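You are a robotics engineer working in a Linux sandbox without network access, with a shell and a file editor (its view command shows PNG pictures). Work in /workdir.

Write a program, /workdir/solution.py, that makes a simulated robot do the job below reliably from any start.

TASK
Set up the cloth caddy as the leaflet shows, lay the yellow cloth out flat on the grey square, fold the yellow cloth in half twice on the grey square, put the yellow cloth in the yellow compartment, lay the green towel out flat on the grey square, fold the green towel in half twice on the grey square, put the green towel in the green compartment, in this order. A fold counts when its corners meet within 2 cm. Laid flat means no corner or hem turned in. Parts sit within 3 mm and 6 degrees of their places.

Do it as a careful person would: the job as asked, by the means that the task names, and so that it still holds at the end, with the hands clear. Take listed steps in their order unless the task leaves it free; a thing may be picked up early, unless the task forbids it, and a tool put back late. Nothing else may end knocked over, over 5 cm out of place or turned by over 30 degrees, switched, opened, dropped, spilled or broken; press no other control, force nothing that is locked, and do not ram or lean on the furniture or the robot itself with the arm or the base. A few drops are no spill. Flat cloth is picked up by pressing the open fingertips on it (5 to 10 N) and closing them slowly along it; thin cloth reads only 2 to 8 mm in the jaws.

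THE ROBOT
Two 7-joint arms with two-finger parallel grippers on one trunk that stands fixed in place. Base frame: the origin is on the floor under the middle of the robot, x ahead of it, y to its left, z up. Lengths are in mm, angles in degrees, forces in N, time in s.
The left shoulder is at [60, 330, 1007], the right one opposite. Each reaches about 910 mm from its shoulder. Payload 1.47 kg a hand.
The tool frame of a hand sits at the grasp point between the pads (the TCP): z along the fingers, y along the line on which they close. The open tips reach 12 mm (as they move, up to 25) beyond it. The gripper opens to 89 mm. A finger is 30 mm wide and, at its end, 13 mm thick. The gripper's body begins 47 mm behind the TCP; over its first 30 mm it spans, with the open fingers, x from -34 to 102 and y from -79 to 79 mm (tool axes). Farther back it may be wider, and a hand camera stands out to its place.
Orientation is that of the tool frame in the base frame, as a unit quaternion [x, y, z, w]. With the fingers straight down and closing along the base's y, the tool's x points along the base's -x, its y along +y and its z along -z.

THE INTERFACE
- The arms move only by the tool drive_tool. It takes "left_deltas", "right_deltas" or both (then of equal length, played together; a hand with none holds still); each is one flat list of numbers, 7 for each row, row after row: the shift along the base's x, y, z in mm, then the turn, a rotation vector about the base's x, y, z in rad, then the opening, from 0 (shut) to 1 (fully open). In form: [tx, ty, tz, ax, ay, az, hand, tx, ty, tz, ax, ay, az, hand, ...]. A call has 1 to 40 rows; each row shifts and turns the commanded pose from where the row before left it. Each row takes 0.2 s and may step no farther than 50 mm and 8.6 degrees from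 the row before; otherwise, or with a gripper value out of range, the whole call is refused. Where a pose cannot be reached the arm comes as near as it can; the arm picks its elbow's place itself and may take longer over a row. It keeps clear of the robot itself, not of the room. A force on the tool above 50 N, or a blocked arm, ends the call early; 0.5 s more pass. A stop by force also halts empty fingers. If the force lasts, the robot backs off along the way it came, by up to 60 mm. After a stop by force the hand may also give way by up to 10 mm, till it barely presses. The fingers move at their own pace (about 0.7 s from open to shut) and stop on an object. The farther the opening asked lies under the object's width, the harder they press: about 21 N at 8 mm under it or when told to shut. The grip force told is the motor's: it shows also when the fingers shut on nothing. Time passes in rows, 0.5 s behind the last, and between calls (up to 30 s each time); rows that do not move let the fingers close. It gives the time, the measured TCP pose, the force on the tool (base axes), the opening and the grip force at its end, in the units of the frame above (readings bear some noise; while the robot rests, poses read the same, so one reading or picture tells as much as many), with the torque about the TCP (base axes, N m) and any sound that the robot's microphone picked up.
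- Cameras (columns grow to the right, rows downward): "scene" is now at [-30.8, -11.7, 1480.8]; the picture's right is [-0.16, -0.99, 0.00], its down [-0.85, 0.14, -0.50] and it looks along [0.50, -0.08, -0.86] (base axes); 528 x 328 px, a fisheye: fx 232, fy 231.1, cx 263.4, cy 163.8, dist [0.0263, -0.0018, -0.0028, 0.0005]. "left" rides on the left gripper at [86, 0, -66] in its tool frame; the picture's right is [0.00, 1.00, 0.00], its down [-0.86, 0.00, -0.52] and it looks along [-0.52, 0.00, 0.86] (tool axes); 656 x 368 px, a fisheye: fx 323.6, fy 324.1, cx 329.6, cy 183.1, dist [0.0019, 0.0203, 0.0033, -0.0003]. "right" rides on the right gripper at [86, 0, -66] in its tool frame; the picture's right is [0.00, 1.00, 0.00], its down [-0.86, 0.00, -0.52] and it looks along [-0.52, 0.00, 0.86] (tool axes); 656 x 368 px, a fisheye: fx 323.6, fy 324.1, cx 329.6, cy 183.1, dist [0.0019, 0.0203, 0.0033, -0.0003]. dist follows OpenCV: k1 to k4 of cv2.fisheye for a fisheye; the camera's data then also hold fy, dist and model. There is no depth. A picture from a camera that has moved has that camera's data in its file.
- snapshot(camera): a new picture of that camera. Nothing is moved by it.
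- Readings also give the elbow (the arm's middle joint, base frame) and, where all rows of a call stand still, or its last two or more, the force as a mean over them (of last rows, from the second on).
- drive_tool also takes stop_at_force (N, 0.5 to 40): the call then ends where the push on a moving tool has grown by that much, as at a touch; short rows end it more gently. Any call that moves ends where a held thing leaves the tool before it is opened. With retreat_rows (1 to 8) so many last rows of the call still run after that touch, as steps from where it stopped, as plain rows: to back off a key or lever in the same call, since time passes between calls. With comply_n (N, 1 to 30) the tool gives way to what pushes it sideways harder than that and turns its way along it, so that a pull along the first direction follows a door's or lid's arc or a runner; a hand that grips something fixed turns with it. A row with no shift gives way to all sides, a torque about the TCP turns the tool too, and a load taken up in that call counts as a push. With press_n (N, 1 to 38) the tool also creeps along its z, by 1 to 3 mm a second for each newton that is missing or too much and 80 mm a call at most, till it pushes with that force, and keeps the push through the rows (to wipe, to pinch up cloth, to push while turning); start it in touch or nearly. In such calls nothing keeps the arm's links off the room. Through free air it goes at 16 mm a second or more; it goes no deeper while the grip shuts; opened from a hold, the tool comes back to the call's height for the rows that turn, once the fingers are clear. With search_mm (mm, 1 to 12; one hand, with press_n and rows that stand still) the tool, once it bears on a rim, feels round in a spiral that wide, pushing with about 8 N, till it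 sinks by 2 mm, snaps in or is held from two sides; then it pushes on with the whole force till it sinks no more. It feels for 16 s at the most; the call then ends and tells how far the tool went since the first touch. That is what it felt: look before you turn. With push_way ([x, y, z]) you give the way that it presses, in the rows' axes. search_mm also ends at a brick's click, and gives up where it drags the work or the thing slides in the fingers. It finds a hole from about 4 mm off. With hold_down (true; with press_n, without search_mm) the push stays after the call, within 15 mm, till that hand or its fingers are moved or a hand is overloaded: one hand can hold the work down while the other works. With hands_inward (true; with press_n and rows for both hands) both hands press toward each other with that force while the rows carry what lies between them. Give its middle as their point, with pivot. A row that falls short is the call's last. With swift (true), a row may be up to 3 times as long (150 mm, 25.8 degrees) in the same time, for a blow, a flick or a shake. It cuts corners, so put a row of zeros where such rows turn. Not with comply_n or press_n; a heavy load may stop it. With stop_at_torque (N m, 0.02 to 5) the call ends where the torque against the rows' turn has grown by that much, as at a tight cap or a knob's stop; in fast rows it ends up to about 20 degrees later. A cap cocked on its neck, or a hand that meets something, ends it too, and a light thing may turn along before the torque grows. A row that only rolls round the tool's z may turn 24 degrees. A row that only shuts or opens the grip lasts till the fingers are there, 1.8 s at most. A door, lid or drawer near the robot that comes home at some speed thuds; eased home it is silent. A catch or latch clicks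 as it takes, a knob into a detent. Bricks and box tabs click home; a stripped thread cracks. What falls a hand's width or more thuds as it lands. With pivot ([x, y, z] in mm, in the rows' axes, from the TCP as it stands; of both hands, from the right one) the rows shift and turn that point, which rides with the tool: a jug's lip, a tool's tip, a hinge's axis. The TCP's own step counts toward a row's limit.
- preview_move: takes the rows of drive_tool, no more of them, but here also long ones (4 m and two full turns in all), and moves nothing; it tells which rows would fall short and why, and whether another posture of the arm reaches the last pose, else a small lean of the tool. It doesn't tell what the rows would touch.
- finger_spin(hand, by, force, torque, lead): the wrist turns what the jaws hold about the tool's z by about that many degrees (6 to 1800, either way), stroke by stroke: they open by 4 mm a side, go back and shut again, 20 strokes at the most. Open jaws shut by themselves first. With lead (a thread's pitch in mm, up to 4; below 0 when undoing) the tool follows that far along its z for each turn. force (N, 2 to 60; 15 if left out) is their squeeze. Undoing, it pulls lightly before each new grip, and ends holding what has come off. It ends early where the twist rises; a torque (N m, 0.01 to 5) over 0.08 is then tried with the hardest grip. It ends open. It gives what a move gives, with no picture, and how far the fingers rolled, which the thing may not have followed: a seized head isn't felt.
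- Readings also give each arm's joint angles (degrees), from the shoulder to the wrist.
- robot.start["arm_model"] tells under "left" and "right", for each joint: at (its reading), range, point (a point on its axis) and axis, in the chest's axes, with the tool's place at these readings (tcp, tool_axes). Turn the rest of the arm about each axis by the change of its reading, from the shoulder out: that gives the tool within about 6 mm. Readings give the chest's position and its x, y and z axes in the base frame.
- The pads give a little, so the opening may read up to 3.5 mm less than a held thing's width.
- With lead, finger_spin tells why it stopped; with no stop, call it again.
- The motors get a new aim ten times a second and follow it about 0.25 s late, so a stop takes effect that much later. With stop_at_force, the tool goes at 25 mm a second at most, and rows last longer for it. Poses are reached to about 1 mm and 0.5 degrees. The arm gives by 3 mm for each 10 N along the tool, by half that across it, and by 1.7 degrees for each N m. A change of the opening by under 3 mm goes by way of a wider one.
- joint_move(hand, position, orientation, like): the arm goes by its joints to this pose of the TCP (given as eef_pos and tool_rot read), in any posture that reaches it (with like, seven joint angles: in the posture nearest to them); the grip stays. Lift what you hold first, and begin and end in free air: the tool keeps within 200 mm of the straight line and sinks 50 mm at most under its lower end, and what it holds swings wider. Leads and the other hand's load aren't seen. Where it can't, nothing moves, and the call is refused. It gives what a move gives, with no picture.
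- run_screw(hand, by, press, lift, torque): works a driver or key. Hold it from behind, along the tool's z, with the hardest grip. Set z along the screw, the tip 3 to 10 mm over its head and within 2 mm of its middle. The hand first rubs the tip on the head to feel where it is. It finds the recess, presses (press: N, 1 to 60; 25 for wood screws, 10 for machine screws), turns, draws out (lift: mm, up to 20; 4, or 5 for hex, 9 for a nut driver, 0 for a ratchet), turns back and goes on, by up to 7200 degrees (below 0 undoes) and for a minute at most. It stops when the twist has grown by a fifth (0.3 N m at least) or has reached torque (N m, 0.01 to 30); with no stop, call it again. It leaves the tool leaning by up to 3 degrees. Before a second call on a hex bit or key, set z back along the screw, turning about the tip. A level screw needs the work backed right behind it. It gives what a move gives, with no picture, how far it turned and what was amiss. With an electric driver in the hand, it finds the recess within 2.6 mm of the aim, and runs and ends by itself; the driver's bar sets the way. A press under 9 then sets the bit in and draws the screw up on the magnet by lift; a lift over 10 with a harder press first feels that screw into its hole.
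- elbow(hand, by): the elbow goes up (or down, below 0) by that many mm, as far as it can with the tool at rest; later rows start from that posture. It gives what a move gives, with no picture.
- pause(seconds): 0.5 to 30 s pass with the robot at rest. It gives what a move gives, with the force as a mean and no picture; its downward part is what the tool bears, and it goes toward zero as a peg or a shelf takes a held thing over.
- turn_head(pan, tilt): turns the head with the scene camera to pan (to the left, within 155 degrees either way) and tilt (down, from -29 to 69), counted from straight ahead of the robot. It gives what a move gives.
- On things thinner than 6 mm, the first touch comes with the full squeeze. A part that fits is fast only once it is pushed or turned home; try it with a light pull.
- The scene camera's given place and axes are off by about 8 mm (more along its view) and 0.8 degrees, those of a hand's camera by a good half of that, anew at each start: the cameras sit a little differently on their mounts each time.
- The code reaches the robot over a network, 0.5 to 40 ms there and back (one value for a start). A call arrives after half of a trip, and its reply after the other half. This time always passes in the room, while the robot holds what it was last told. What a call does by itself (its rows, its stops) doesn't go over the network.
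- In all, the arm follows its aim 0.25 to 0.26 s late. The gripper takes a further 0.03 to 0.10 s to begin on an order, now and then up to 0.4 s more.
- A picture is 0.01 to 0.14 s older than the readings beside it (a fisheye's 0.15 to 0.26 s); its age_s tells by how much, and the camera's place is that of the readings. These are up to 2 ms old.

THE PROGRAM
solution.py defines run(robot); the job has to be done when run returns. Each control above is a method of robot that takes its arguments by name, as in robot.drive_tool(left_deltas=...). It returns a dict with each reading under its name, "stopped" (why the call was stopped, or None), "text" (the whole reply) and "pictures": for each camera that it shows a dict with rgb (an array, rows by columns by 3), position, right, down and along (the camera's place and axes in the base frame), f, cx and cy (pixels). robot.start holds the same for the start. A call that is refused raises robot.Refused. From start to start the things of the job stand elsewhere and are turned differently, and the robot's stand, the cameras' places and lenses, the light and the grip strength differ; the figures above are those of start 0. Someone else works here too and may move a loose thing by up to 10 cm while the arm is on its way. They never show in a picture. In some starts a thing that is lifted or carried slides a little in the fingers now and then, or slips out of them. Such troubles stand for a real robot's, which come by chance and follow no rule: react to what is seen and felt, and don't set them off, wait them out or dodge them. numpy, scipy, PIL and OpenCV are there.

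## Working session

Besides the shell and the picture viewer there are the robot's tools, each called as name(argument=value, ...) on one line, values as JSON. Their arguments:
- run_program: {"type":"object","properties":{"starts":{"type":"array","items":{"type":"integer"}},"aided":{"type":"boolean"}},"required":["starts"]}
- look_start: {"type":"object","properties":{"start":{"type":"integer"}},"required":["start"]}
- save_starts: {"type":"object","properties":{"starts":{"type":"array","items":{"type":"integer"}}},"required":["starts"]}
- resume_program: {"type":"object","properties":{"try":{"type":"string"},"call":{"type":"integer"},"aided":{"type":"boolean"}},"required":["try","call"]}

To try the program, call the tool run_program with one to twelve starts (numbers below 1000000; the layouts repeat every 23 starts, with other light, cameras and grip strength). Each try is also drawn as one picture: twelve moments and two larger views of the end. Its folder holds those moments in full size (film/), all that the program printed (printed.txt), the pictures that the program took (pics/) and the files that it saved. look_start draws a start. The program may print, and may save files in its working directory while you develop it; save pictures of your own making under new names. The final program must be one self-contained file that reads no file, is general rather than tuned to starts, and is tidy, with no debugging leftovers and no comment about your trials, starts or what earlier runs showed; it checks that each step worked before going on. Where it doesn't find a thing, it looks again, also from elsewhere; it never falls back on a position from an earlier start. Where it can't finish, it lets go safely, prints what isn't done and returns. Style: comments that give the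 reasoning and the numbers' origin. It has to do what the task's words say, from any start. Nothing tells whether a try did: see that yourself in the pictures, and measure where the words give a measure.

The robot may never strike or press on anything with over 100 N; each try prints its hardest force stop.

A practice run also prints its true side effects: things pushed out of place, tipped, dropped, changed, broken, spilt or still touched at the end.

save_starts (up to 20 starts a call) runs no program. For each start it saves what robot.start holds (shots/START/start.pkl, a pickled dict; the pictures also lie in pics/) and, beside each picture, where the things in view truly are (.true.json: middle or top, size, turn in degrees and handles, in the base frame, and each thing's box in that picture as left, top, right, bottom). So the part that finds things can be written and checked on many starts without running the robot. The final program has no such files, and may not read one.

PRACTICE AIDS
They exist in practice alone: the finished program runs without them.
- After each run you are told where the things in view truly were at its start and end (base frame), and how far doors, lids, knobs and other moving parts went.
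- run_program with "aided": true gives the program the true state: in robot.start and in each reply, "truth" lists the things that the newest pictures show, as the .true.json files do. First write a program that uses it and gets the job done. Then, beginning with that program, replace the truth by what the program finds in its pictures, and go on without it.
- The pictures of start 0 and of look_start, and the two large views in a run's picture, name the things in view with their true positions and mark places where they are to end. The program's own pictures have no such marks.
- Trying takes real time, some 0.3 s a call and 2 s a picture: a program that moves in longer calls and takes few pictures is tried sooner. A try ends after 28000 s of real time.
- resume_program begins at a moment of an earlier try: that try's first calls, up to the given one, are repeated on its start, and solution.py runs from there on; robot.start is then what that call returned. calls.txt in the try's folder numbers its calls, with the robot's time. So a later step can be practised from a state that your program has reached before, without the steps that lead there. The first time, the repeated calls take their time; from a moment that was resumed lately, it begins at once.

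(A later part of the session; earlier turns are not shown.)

View /workdir/dev/m.png

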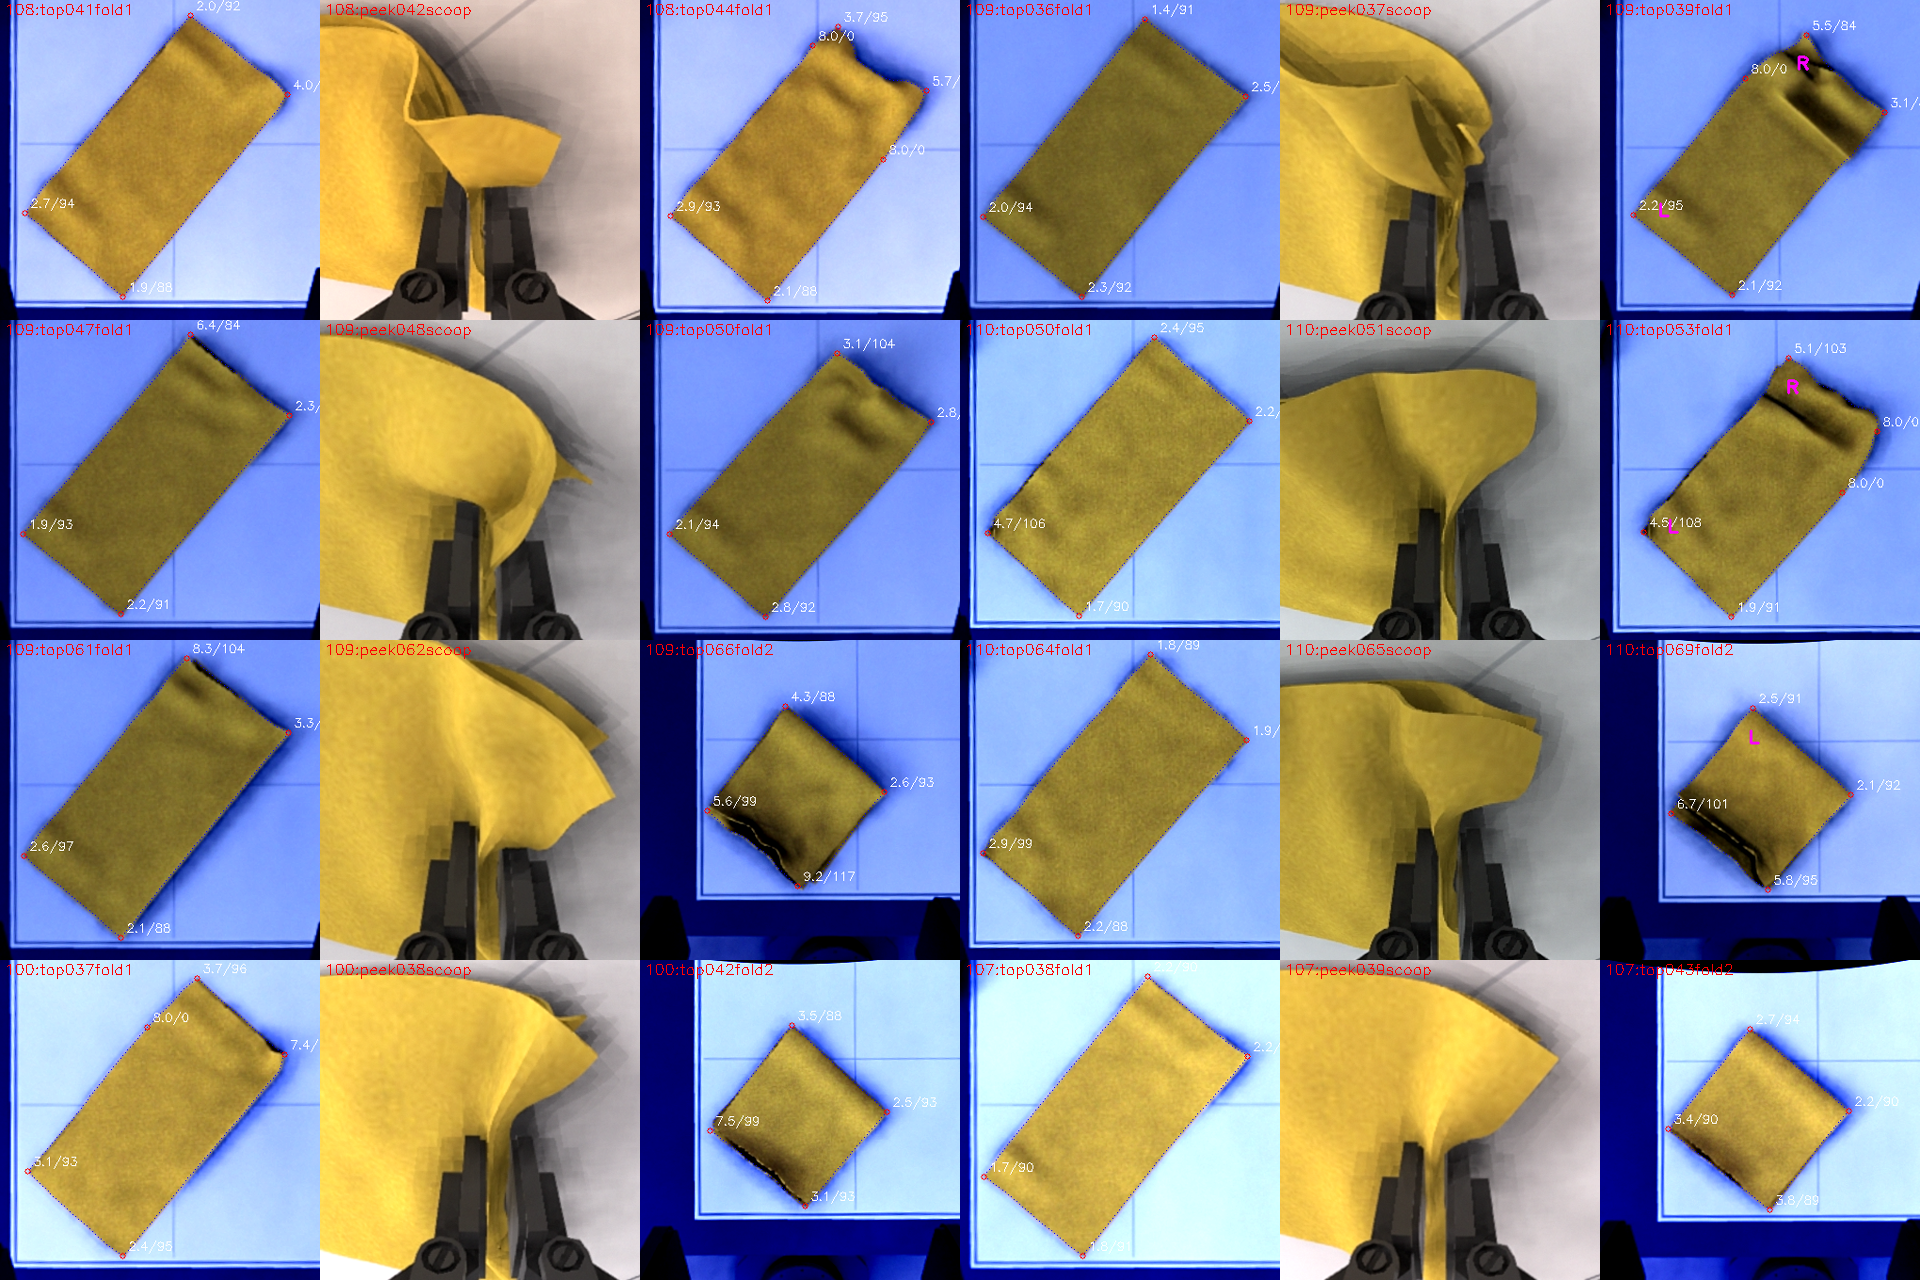

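View /workdir/dev/t.png

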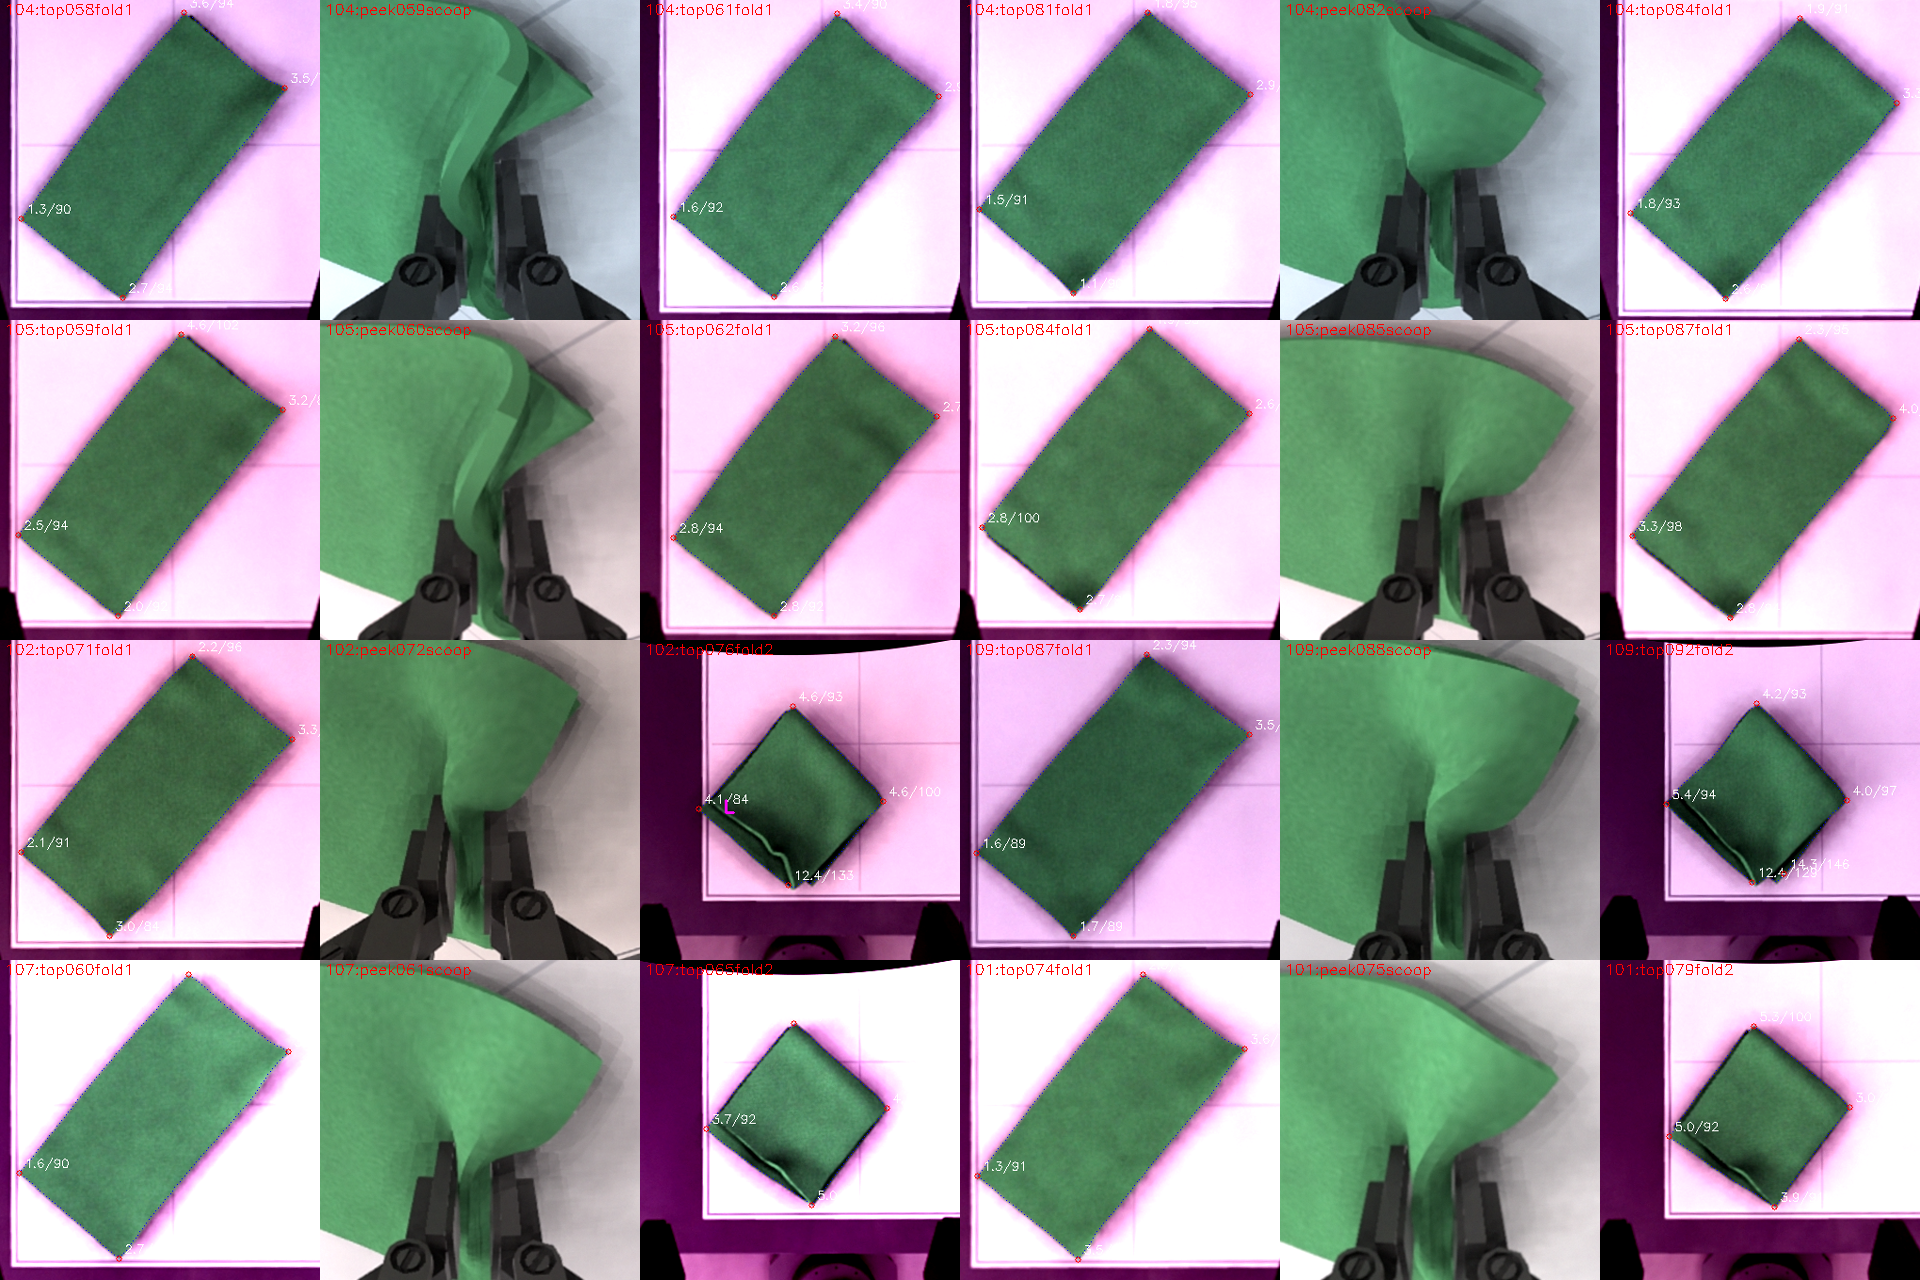

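```bash
cd /workdir/src; wc -l p*.py; cat p4_cloth.py
```

```text
  295 p1_motion.py
  191 p2_vision.py
  416 p3_caddy.py
  535 p4_cloth.py
  281 p5_fold.py
 1718 total


# ---------------------------------------------------------------- the cloths in pictures

CLOTH = 275                                 # the side of either cloth, measured in the pictures
THICK = {'yellow': 2.3, 'green': 4.5}       # what one layer reads when pinched, that is doubled and squeezed
PINCH = {'yellow': 46, 'green': 54}         # the least opening that gathers a safe ridge; the towel is stiffer
# The height of two and of four layers under a fingertip, and the most that one layer reads when scooped.
PRESSED = {'yellow': {2: 3.2, 4: 3.8}, 'green': {2: 7.6, 4: 13.6}}
TOP_ONLY = {'yellow': 4.7, 'green': 8.1}
SCOOP = 47                                  # a narrower scoop misses the lower layer, a wider one doubles the towel over
HAND_WIDTH = 160                            # across the open fingers' linkage
SEAM = 0.04                                 # a hem or fold on the cloth shows as a step in brightness of 4 % a mm
SLANT = 50                                  # the bearing across the cloth when it is folded once


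def outline_of(mask, grid):
    """Points 1 mm apart round the mask, counterclockwise."""
    line = max(cv2.findContours(mask.astype(np.uint8), cv2.RETR_EXTERNAL, cv2.CHAIN_APPROX_NONE)[0], key=cv2.contourArea)
    points = grid.xy(line[:, 0])
    if cross(points, np.roll(points, -1, 0)).sum() < 0:
        points = points[::-1]
    points = ndi.gaussian_filter1d(points, 1.0, axis=0, mode='wrap')
    points = np.vstack([points, points[:1]])
    run = np.r_[0, np.cumsum(norm(np.diff(points, axis=0)))]
    return np.stack([np.interp(np.arange(run[-1]), run, xy) for xy in points.T], 1)


def line_through(points):
    """A point on the best line, its direction from the first point on, and the scatter about it."""
    middle = points.mean(0)
    _, spread, axes = np.linalg.svd(points - middle, full_matrices=False)
    return middle, axes[0] * np.sign(axes[0] @ (points[-1] - points[0])), spread[1] / np.sqrt(len(points))


@dataclass
class Corner:
    tip: np.ndarray
    inward: np.ndarray
    index: int          # along the outline
    doubt: float        # about 2 for a true corner of the cloth, 8 for a mere bulge
    angle: float = 0


def corners_of(outline, leg=26):
    """Where the outline bends sharply. A true corner is square and pointed and has straight legs."""
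    before, after = np.roll(outline, 10, 0) - outline, np.roll(outline, -10, 0) - outline
    bend = 180 - np.degrees(np.arctan2(cross(after, before), (before * after).sum(1))) % 360
    corners = []
    for i in np.flatnonzero((bend > 40) & (bend == ndi.maximum_filter1d(bend, 17, mode='wrap'))):
        (p, d, rough), (q, e, rough_too) = (line_through(outline.take(i + way * np.arange(4, leg), 0, mode='wrap')) for way in (-1, 1))
        angle = (bearing(d) - bearing(e)) % 360
        if 25 < angle < 150:
            tip = p + d * cross(q - p, e) / cross(d, e)
            blunt = norm(outline - tip).min()
            corners.append(Corner(tip, unit(d + e), i, abs(angle - 90) / 15 + blunt / 1.2 + max(rough, rough_too) / 0.4, angle))
    return corners


def brightness_steps(view, grid, z):
    """By what part of itself the brightness changes in a mm."""
    light = np.log(cv2.GaussianBlur(view.plan(view.rgb[..., 1], grid, z).astype(np.float32), (0, 0), 1.2) + 8)
    return np.hypot(ndi.sobel(light, 0), ndi.sobel(light, 1)) / 8


class Shape:
    """What a picture from above shows of a cloth whose edges lie at height z."""

    def __init__(self, view, grid, mask, z):
        self.outline = outline_of(mask, grid)
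        self.centre, self.cover = grid.middle(mask), mask.sum() / CLOTH ** 2
        # The outermost points: far left, far right, near right and near left.
        self.turn = wrap(oblong(self.outline)[3], 90)
        self.quad = np.array([self.outline[np.argmax(self.outline @ heading(self.turn + way))] for way in (45, -45, -135, 135)])
        self.sides = norm(self.quad - np.roll(self.quad, -1, 0))
        self.fill = mask.sum() / cv2.contourArea(self.quad.astype(np.float32))
        steps = brightness_steps(view, grid, z) * ndi.binary_erosion(mask, iterations=5)
        self.seams = (steps > SEAM).sum()
        # A folded cloth may show its top layer's hem, but at the corners only within the 2 cm allowed.
        at_corner = norm(grid.points[:, :, None] - self.quad).min(-1) < 45
        self.inner_seams = ((steps > SEAM) & (ndi.distance_transform_edt(mask) > np.where(at_corner, 21, 32))).sum()
        self.corners = corners_of(self.outline)
        for corner in self.corners:
            near = norm(grid.points - corner.tip - 22 * corner.inward) < 26
            corner.doubt += abs(corner.angle - 90) / 15 + np.clip((np.sort(steps[near])[-40] - 0.018) * 60, 0, 2.5)
        for p in cv2.approxPolyDP(cv2.convexHull(self.outline.astype(np.float32)), 7, True)[:, 0]:
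            if all(norm(corner.tip - p) > 30 for corner in self.corners):
                self.corners.append(self.bulge(np.argmin(norm(self.outline - p))))
        self.image, self.grid, self.mask = view.plan(view.rgb, grid, z), grid, mask  #D

    def bulge(self, i):
        along = self.outline[(i + 18) % len(self.outline)] - self.outline[i - 18]
        return Corner(self.outline[i], unit(vec(-along[1], along[0])), i, 8)

    def edge(self, p, way):
        """Where the line from p along way leaves the cloth."""
        near = np.abs(cross(self.outline - p, way)) < 1.5
        return p + way * ((self.outline[near] - p) @ way).max()

    def side(self, way):
        """The middle of the edge that faces about the bearing way, and the bearing that it truly faces."""
        ends = [self.outline[np.argmax(self.outline @ heading(way + turn))] for turn in (-45, 45)]
        way += wrap(bearing(ends[1] - ends[0]) - 90 - way)
        return self.edge(np.mean(ends, 0), heading(way)), way

    def blunt(self):
        """The outermost points that are no true corners."""
        return [p for p in self.quad if not any(norm(corner.tip - p) < 10 and 60 < corner.angle < 108 for corner in self.corners)]

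    def flat(self):
        """A corner turned in leaves a blunt one, and a hem turned in takes 4 % or more of the area."""
        return not self.blunt() and self.cover > 0.965 and 0.96 < self.fill < 1.06 and self.sides.min() > 0.93 * CLOTH and self.seams < 400

    def save(self, tag, marks={}):  #D
        im = self.image[..., ::-1].copy(); px = lambda p: tuple(int(x) for x in ((self.grid.centre - p[:2]) / self.grid.mm + self.grid.half)[::-1])  #D
        for p in self.outline[::4]: im[px(p)[::-1]] = (255, 0, 0)  #D
        for c in self.corners: cv2.circle(im, px(c.tip), 3, (0, 0, 255), 1); cv2.putText(im, '%.1f/%d' % (c.doubt, c.angle), (px(c.tip)[0] + 6, px(c.tip)[1] - 6), 0, 0.42, (255, 255, 255), 1)  #D
        for h, p in marks.items(): cv2.putText(im, h[0].upper(), (px(p)[0] - 5, px(p)[1] + 5), 0, 0.6, (255, 0, 255), 2)  #D
        self.tag = tag; cv2.imwrite(f'top{tag}.png', im)  #D


# ---------------------------------------------------------------- handling a cloth

def leaning_to_reach(hand, p, yaw):
    """Beyond 695 from the shoulder, each degree of lean gains some 4 mm."""
    return attitude(yaw, np.clip((radius(hand, p) - 695) / 4, 0, 40), azimuth(hand, p))


def within_wrist(hand, p, yaw):
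    middle = 180 + azimuth(hand, p)
    return np.clip(yaw, middle - 165, middle + 165)


def clearance(places):
    """How far each hand's place is from the other's arm, seen from above."""
    gaps = []
    for hand in BOTH:
        arm, other = places[hand][:2] - SHOULDER[hand], places[OTHER[hand]][:2] - SHOULDER[hand]
        gaps.append(norm(other - arm * np.clip(other @ arm / (arm @ arm), 0, 1)))
    return min(gaps)


class Cloth:
    """One cloth on its way from its heap to its compartment."""

    def __init__(self, arms, colour, square, caddy):
        self.arms, self.colour, self.square, self.caddy = arms, colour, square, caddy
        self.jaw, self.thick = PINCH[colour], THICK[colour]
        self.place = None           # where it should be now
        self.shunned = vec(0, 0)    # points to the side whose corners are the worse ones to take, longer the worse
        self.turn_over = False      # whether the next spread is to lay it on its other face
        self.tag = ''; self.cap = 1e9  #D

    # -- looking

    def shown(self, view, grid, z):
        """Where its colour shows, leaving out the caddy, whose floor has the same."""
        return (view.plan(view.colourness(self.colour), grid, z) > 0.5) & ~self.caddy.covers(grid.points, 5)

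    def patches(self, view, grid, z):
        """The patches of its colour, largest first, without the leaflet that stands behind the square."""
        found = grid.blobs(self.shown(view, grid, z), 3000, 1.3 * CLOTH ** 2)
        return sorted((blob for blob in found if grid.middle(blob)[0] < self.square[0] + 270), key=lambda blob: -blob.sum())

    def view_of(self, p, height):
        # From a little nearer than p, so that the open fingers hide nothing of a flat cloth.
        hand = min(BOTH, key=lambda hand: radius(hand, p))
        short = max(0, radius(hand, p) - 680)
        view = self.arms.look(hand, p - (25, 0) - short * heading(azimuth(hand, p)), height, 180, np.degrees(short / height))
        for hand in BOTH:
            self.arms.untwist(hand)
        return view

    def look(self, layers=1):
        def guesses():
            if self.place is not None:
                yield self.place
            for scene in scene_views(self.arms):
                grid = Grid(self.square, (330, 750), 3)
                yield from (grid.middle(blob) for blob in self.patches(scene, grid, 15)[:3])

        z = self.thick * (layers - 0.5)
        for guess in guesses():
            for _ in range(3):
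                view, grid = self.view_of(guess, 410 if layers < 4 else 330), Grid(guess, 270)
                found = self.patches(view, grid, z)
                if not found:
                    break
                shape = Shape(view, grid, ndi.binary_fill_holes(found[0]), z)
                if norm(shape.centre - guess) < 70:
                    self.place = shape.centre
                    shape.save(f'{self.arms.shots:03d}{self.tag}'); log('look', shape.tag, 't', self.arms.last['time'], 'cover', shape.cover, 'centre', shape.centre, 'sides', shape.sides, 'fill', shape.fill, 'seams', shape.seams, 'oblong', vec(*oblong(shape.outline)[1:]))  #D
                    return shape
                guess = shape.centre
        raise Failed(f'the {self.colour} cloth was not found on the table')

    def unmoved(self, shape):
        """Whether the right hand, now close above the cloth, still sees it within 8 of its outline."""
        view, grid = self.arms.view(R), Grid(self.arms.p[R], 130, 2)

        def area(outline):
            pixels = ((grid.centre - outline) / grid.mm + grid.half)[:, ::-1].astype(np.int32)
            return cv2.fillPoly(np.zeros(grid.points.shape[:2], np.uint8), [cv2.convexHull(pixels)], 1)

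        # A crease stands up to 30 high, and from so near it seems to lie farther out.
        raised = view.eye[:2] + (shape.outline - view.eye[:2]) * view.eye[2] / (view.eye[2] - 30)
        white = view.plan(view.whiteness(), grid, 0)
        bare = white > 0.5 * np.percentile(white, 98)
        wrong = (self.shown(view, grid, 0) & ~ndi.binary_dilation(area(np.vstack([shape.outline, raised])), iterations=4)
                 | bare & ndi.binary_erosion(area(shape.outline), iterations=6))
        log('  unmoved', wrong.sum())  #D
        return wrong.sum() * grid.mm ** 2 < 400

    def within_reach(self, hand, corner):
        """A finger beside the pinch takes 40 of room; leaning, the hand gets 775 from its shoulder."""
        p = corner.tip + 32 * corner.inward
        return radius(hand, p) < 775 and not self.caddy.covers(p, 42)

    def on_square(self, shape, tips=0):
        return np.abs(shape.outline - self.square).max() < SQUARE + tips

    # -- pinching and letting go

    def pinch(self, poses, jaw, heap=9, force=7):
        """Presses the open fingers on the cloth at {hand: (p, a)}, closes them slowly and lifts a little."""
        arms = self.arms

        def at_height(z):
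            # A leaning finger, 30 wide, touches with its corner first.
            return {hand: (*tips_at(at(p, z + 15 * np.sin(np.radians(norm(a[1:])))), a), jaw) for hand, (p, a) in poses.items()}

        arms.path([at_height(90), at_height(heap)])
        arms.path([at_height(-10)], stop_at_force=3)
        arms.jaw.update(dict.fromkeys(poses, 0))
        widths = (*[jaw] * 3 * (len(poses) - 1), *np.arange(jaw - 9, 8, -11.5), 0, 0)
        arms.rows(dict.fromkeys(poses, [[0] * 6 + [width / FULL_OPENING] for width in widths]), press_n=force, push_way=[0, 0, -1])
        stopped = arms.last['stopped']
        o = [arms.opening(hand) for hand in poses]; z = [arms.place(hand)[2] for hand in poses]; f = [arms.last[hand + '_ft_force'][2] for hand in poses]  #D
        arms.lift_off(poses, 10, force)
        log('  pinch', *poses, jaw, 'z', np.array(z), np.array([arms.place(hand)[2] for hand in poses]), 'f', f, 'open', o, [arms.opening(hand) for hand in poses])  #D
        return not stopped and all(arms.holds(hand) for hand in poses)

    def corner_pose(self, hand, corner, jaw, ridge=0, twist=0):
        """Where and how to pinch a corner, with both fingers just inside its two hems.

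        ridge is the wanted angle of the gathered ridge to the corner's middle line, and twist the
        turn that the hand is to make afterwards. They give way to the arm's reach and the wrist's stop.
        """
        inward, choices = bearing(corner.inward), []
        for angle in range(-45, 46, 15):
            p = corner.tip + sum(heading(inward + k) * max(16, 3 + (jaw / 2 + 6) * abs(np.sin(np.radians(angle - k)))) for k in (-45, 45))
            if not corner.angle:
                p = corner.tip + 36 * corner.inward
            out = azimuth(hand, p) + wrap(inward + angle - azimuth(hand, p), 180)
            lean = lean_to_reach(hand, p, out)      # only along the ridge, or one finger would not touch
            for flip in (0, 180):
                wound = wrap(inward + angle + flip - azimuth(hand, p) - 180)
                now, later = abs(wound), abs(wound + twist)
                cost = abs(angle - ridge) / 15 + lean / 5 + max(now, later) / 200 + max(0, now - 150) / 3 + max(0, later - 150) / 8
                choices.append((cost, p, attitude(azimuth(hand, p) + 180 + np.clip(wound, -168, 168), min(lean, 32), out)))
        return min(choices, key=lambda choice: choice[0])[1:]

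    def hover(self, p, a, jaw):
        return (*tips_at(at(p, 90), a), jaw)

    def seen_again(self, hand, corner, within):
        """The corner as the hand's camera now shows it, since it may have moved; None if it is gone."""
        view, grid = self.arms.view(hand), Grid(corner.tip, within + 40)
< truncated lines 276-281 >
...ner.tip) + 4 * c.doubt)
        return corner if mask[norm(grid.points - corner.tip - 32 * corner.inward) < 5].any() else None

    def take_corner(self, hand, corner, within=45, **wishes):
        """Returns the corner as it was taken, or None."""
        for jaw in self.jaw + vec(0, 5, 10):
            self.arms.move(hand, *self.hover(*self.corner_pose(hand, corner, jaw, **wishes), jaw), wait=1)
            corner = self.seen_again(hand, corner, within)
            if corner is None:
                break
            pose = self.corner_pose(hand, corner, jaw, **wishes)
            # The other hand may have dragged this corner after it.
            if self.arms.holds(OTHER[hand]) and clearance({**self.arms.p, hand: pose[0]}) < HAND_WIDTH - 8:
                log('  crowded', clearance({**self.arms.p, hand: pose[0]}))  #D
                break
            if self.pinch({hand: pose}, jaw):
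                return corner
        return None

    def let_go(self, hands):
        self.arms.grip(hands, 40)
        self.arms.path([{hand: (at(self.arms.p[hand], max(self.arms.p[hand][2], 150)),) for hand in hands}])

    def unpinch(self, shifts, jaw):
        """The pinch run backwards, which smooths the ridge out again, while each hand moves by its shift."""
        arms = self.arms
        rows = {hand: [[0] * 7] * 5 + [[*shift / 4, 0, 0, 0, 0, width / FULL_OPENING]
                                       for width in np.linspace(max(arms.opening(hand) + 6, 14), jaw, 4)]
                for hand, shift in shifts.items()}
        arms.jaw.update(dict.fromkeys(shifts, jaw))
        arms.rows(rows, press_n=4, push_way=[0, 0, -1])
        arms.lift_off(shifts, 110, 4)

    def trail(self, hand, yaw):
        """Lifts the cloth clear and lays it down in a trail across the square, which brings out corners."""
        arms = self.arms

        def pose(y, z, lean, way):
            # The trail runs away from the caddy; the fingers lean away from their shoulder, for reach.
            return {hand: (at(self.square + (-45, y), z), attitude(yaw, lean, -SIDE[hand] * way))}

        first = at(0.7 * arms.p[hand][:2] + 0.3 * (self.square - (45, 0)), 300)
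        arms.path([{hand: (first, attitude(yaw, 20, azimuth(hand, first)))}, pose(-60, 390, 30, 70), pose(-135, 385, 40, 70)])
        if arms.holds(hand):
            arms.path([pose(-80, 320, 40, 70), pose(20, 215, 30, 80), pose(140, 70, 30, 80), pose(220, 36, 25, 90)], step=45)
        self.let_go([hand])
        self.place = self.square + (-45, 60)

    def put_down(self):
        """Frees both hands after a step that went wrong, without letting the cloth fall."""
        arms = self.arms
        holding = [hand for hand in BOTH if arms.holds(hand)]
        if not holding or arms.p[holding[0]][2] < 100:
            return self.let_go(BOTH)
        spare = OTHER[holding[0]]
        arms.path([{spare: (None, None, 54)}, {spare: PARK[spare]}])
        self.trail(holding[0], 180)

    # -- laying it flat

    def doubt(self, shape, corner):
        side = np.clip((corner.tip - shape.centre) @ unit(self.shunned) / 100, -0.8, 0.8)
        return min(corner.doubt + norm(self.shunned) * side, 8.5)

    def best_pair(self, shape):
        """Two corners, one for each hand, that seem to be the ends of one hem, or None."""
        choices = []
        for left, right in permutations(shape.corners, 2):
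            corners, apart, way = {L: left, R: right}, norm(left.tip - right.tip), unit(left.tip - right.tip)
            far = max(radius(hand, c.tip + 32 * c.inward) for hand, c in corners.items())
            if not (105 < apart < 1.17 * CLOTH and way[1] > -0.25 and self.within_reach(L, left) and self.within_reach(R, right)):
                continue
            i, j = sorted((left.index, right.index))
            arcs = shape.outline[i:j], np.vstack([shape.outline[j:], shape.outline[:i]])
            crooked = min(np.abs(cross(arc - left.tip, way)).max() for arc in arcs)
            between = abs(wrap(bearing(left.inward) - bearing(right.inward)))
            doubts = sorted(self.doubt(shape, corner) for corner in (left, right))
            cost = (doubts[0] + 0.7 * doubts[1] + min(crooked / 9, 3) + abs(between - 90) / 22
                    + min(shape.cover, 1) * abs(apart - CLOTH) / 18 + max(0, far - 715) / 25 + 0.7 * (1 - way[1]))
            choices.append((cost, corners))
        cost, corners = min(choices, key=lambda choice: choice[0], default=(np.inf, None))
        return corners if cost < 17 else None

    def take_pair(self, corners, way):
        """Pinches both corners. Returns the yaws that will turn the hem between them square to the robot."""
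        arms = self.arms
        turn = wrap(90 - bearing(corners[L].tip - corners[R].tip))

        def twist(hand, corner):
            return turn + np.clip(wrap(bearing(vec(-way, -SIDE[hand])) - bearing(corner.inward) - turn), -50, 50)

        wishes = {hand: dict(ridge=-SIDE[hand] * way * 45, twist=twist(hand, corners[hand])) for hand in BOTH}
        poses = {hand: self.corner_pose(hand, corners[hand], self.jaw, **wishes[hand]) for hand in BOTH}
        right = poses[R][0]
        crowded = clearance({L: poses[L][0], R: right}) < HAND_WIDTH
        arms.path([{L: self.hover(*poses[L], self.jaw), R: PARK[R] if crowded else self.hover(*poses[R], self.jaw)}])
        yaws = {}
        for hand in BOTH:
            corner = self.take_corner(hand, corners[hand], 85 if crowded and hand == R else 45, **wishes[hand])
            if corner is None:
                return None
            yaws[hand] = within_wrist(hand, self.square + (100 * way, 110 * SIDE[hand]), arms.a[hand][0] + twist(hand, corner))
            if crowded and hand == L:
                # The left hand swings its corner round the other one, till there is room for the right.
                arm = arms.p[L][:2] - right
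                for part in np.linspace(0, 1, 11):
                    to = right + max(0.92 * norm(arm), HAND_WIDTH + 20) * heading(bearing(arm) + part * turn)
                    if clearance({L: to, R: right}) > HAND_WIDTH + 15:
                        break
                a = leaning_to_reach(L, to, arms.a[L][0] + part * twist(L, corner)) + attitude(0, 15, -90)
                arms.move(L, at(to, 60), a, step=25)
        return yaws

    def pulled_taut(self, waypoint, force=1.5):
        """Parts the hands till the cloth between them is taut, and returns how far they are apart."""
        for hand in BOTH:
            self.arms.sync(hand)
        self.arms.path([waypoint], stop_at_force=force)
        return norm(self.arms.place(L) - self.arms.place(R))

    def spread(self, corners, heaped):
        """Hangs the cloth up by two corners and lays it on the square. False if it is still in the hands."""
        arms, shunned, self.shunned = self.arms, self.shunned, vec(0, 0)
        # The hem ends up at the side of the square where it is now, so that no hand turns far.
        way = 1 if cross(corners[L].inward + corners[R].inward, corners[L].tip - corners[R].tip) < 0 else -1
        yaws = self.take_pair(corners, way)
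        if yaws is None:
            return False
        width = norm(arms.p[L] - arms.p[R])
        if heaped:
            # Pulled open low over the table first: if the corners are opposite ones, it stays spread out.
            along, middle = unit((arms.p[L] - arms.p[R])[:2]), (arms.p[L] + arms.p[R])[:2] / 2
            room = 160 - abs(along[0]) * CLOTH / 2
            middle = vec(np.clip(middle[0], self.square[0] - 20 - room, self.square[0] - 20 + room),
                         max(middle[1], self.square[1] - 160 + along[1] * CLOTH / 2))

            def low(width):
                places = {hand: middle + SIDE[hand] * along * width / 2 for hand in BOTH}
                return {hand: (at(p, 75), leaning_to_reach(hand, p, arms.a[hand][0]) + attitude(0, 8, -90 * SIDE[hand]))
                        for hand, p in places.items()}

            arms.path([low(width)])
            width = self.pulled_taut(low(CLOTH), 2)
            log('  low', width)  #D
            if width > CLOTH - 6:
                arms.rise(BOTH, -35)
                return False

        def both(x, z, width, lean, apart):
            # Leaning apart at the top keeps the wrists clear of each other.
            return {hand: (at(self.square + (x, SIDE[hand] * width / 2), z),
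                           attitude(yaws[hand], lean, 0) + attitude(0, apart, -90 * SIDE[hand])) for hand in BOTH}

        arms.path([{hand: (arms.p[hand] + 100 * UP,) for hand in BOTH}, both(-25, 340, min(width - 8, CLOTH - 50), 10, 15)])
        width = self.pulled_taut(both(-25, 340, CLOTH + 8, 10, 15)) - 5
        log('  way', way, 'stretched', width, arms.opening(L), arms.opening(R))  #D
        if not (arms.holds(L) and arms.holds(R)) or width > CLOTH - 3:
            return False
        if self.turn_over:
            way, self.turn_over = -way, False
            log('  turned over')  #D
        end, apart = way * (CLOTH / 2 - 14) - 8, np.clip((175 - width) / 3, 0, 15)

        def before_end(by, z, down=0):
            x = end - way * by
            return both(x, z, width, (1 - down) * max(15, (x + 105) / 9) + down * way * 12, (1 - down) * 12 + down * apart)

        # One swift swing out and back: the lower hem flies outward and lands, and the rest is drawn off it.
        arms.path([before_end(130, CLOTH + 58)], wait=3)
        swing = ((170, CLOTH + 58), (250, CLOTH + 53), (290, CLOTH + 28), (240, CLOTH - 42), (160, CLOTH - 132, 0.4),
                 (95, 68, 0.8), (60, 48, 1), (30, 42, 1), (0, 38, 1))
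        arms.path([before_end(*point) for point in swing], step=140, turn=20, swift=True, wait=1)
        # Corners that were just let go are the likeliest to be creased: better take the other two next.
        self.place, self.shunned = self.square, vec(way * (1 + max(way * shunned[0], 0)), 0)
        if apart > 4 or max(arms.p[hand][2] for hand in BOTH) > 52:
            return False
        if way < 0:
            arms.path([both(end - 4, 35, width, 0, 0)], step=10)
        self.unpinch({hand: vec(0, 0.3 * SIDE[hand] * self.jaw) for hand in BOTH}, self.jaw + 2)
        return True

    def pull_out(self, shape, outermost, count):
        """Takes one corner, to drag the cloth onto the square or, if it is there, to trail it out anew."""
        arms = self.arms
        hand = L if shape.centre[1] > self.square[1] - 130 else R
        corners = shape.corners + [shape.bulge(i) for i in range(0, len(shape.outline), 25)]
        corners = [c for c in corners if self.within_reach(hand, c)]
        if not corners:
            raise Failed(f'the {self.colour} cloth is out of reach')
        # Corners near the table's front edge, which is 40 short of the square's, come last.
        corner = min(corners, key=lambda c: (0 if outermost else self.doubt(shape, c)) - norm(c.tip - shape.centre) / 200
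                     + 20 * (c.tip[0] < self.square[0] - 185) + max(0, radius(hand, c.tip + 32 * c.inward) - 755) / 3)
        shape.save(shape.tag, {hand: corner.tip + 32 * corner.inward})  #D
        self.shunned = vec(0, 0)
        arms.path([{OTHER[hand]: PARK[OTHER[hand]]}])
        if self.take_corner(hand, corner) is None:
            self.let_go([hand])
        elif self.astray(shape):
            self.tag = '_d'  #D
            to = self.square + (-15, 10) + 125 * unit(self.square - (35, 0) - shape.centre)
            yaw = arms.a[hand][0] + np.clip(wrap(bearing(shape.centre - to) - bearing(corner.inward)), -60, 60)
            a = leaning_to_reach(hand, to, within_wrist(hand, to, yaw))
            arms.path([{hand: (arms.p[hand] + 15 * UP,)}, {hand: (at(to, 45), a)}], step=35)
            self.let_go([hand])
            self.place = to + 110 * unit(shape.centre - to)
        else:
            self.tag = '_t'  #D
            self.trail(hand, 180 + SIDE[hand] * (60, -30, 90)[count % 3])

    def iron(self, shape, corner):
        """A corner that was pinched double keeps its crease and stands up. It is swept outward and pressed flat."""
        arms, out = self.arms, unit(corner - shape.centre)
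        tip = shape.edge(oblong(shape.outline)[0], out)
        hand = min(BOTH, key=lambda hand: radius(hand, tip))
        a = leaning_to_reach(hand, tip, easy_yaw(hand, tip, bearing(out), 90))

        def closeup(tag):  #D
            way = bearing(out); b = attitude(within_wrist(hand, tip, easy_yaw(hand, tip, way + 90, 180)))  #D
            arms.path([{OTHER[hand]: PARK[OTHER[hand]], hand: (*tips_at(at(tip, 90), b), FULL_OPENING)}, {hand: tips_at(at(tip, 16), b)}], wait=3)  #D
            cv2.imwrite(f'peek{arms.shots:03d}{tag}.png', arms.view(hand).rgb[..., ::-1]); arms.rise([hand], 100)  #D
        closeup('knot')  #D
        arms.path([{hand: self.hover(tip, a, 0), OTHER[hand]: PARK[OTHER[hand]]}])
        # The fingertips pass 3 above the cloth, so that they meet nothing but the flap.
        height = arms.feel(hand, at(tip - 28 * out, 3), a, 3) + 3
        arms.settle(hand, *tips_at(at(tip - 28 * out, height), a))
        arms.move(hand, *tips_at(at(tip + 2 * out, height), a), step=4)
        arms.press(hand, 20, 15)
        arms.lift_off([hand], 100, 20)
        closeup('unknot')  #D

    def astray(self, shape):
        return np.any(np.abs(shape.centre - self.square) > (115, 130))

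    def lay_flat(self, shape=None):
        covers = []
        for count in range(25):
            shape = shape or self.look()
            if shape.flat() and self.on_square(shape):
                self.turn_over = False
                log('FLAT', self.colour, self.arms.last['time'])  #D
                return shape
            if self.arms.last['time'] > self.cap: break  #D
            covers.append(shape.cover)
            # A corner that is still turned in after a good spread will not fall open by itself.
            if len(covers) > 1 and min(covers[-2:]) > 0.94 and len(shape.blunt()) == 1 and shape.seams < 400 and not self.astray(shape):
                self.tag = '_k'  #D
                self.iron(shape, shape.blunt()[0])
                # If that doesn't help, the flap lies underneath.
                covers, shape, self.turn_over = [0], None, True
                continue
            stuck = len(covers) > 2 and max(covers[-3:]) < 0.66 and covers[-1] < covers[-3] + 0.08
            pair = None if stuck or self.astray(shape) else self.best_pair(shape)
            if pair:
                shape.save(shape.tag, {h: c.tip + 32 * c.inward for h, c in pair.items()}); self.tag = '_s'  #D
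                if not self.spread(pair, shape.cover < 0.7):
                    self.tag = '_x'  #D
                    self.put_down()
            else:
                self.pull_out(shape, stuck, count)
                covers = [] if stuck else covers
            shape = None
        raise Failed(f'the {self.colour} cloth could not be laid flat')
```

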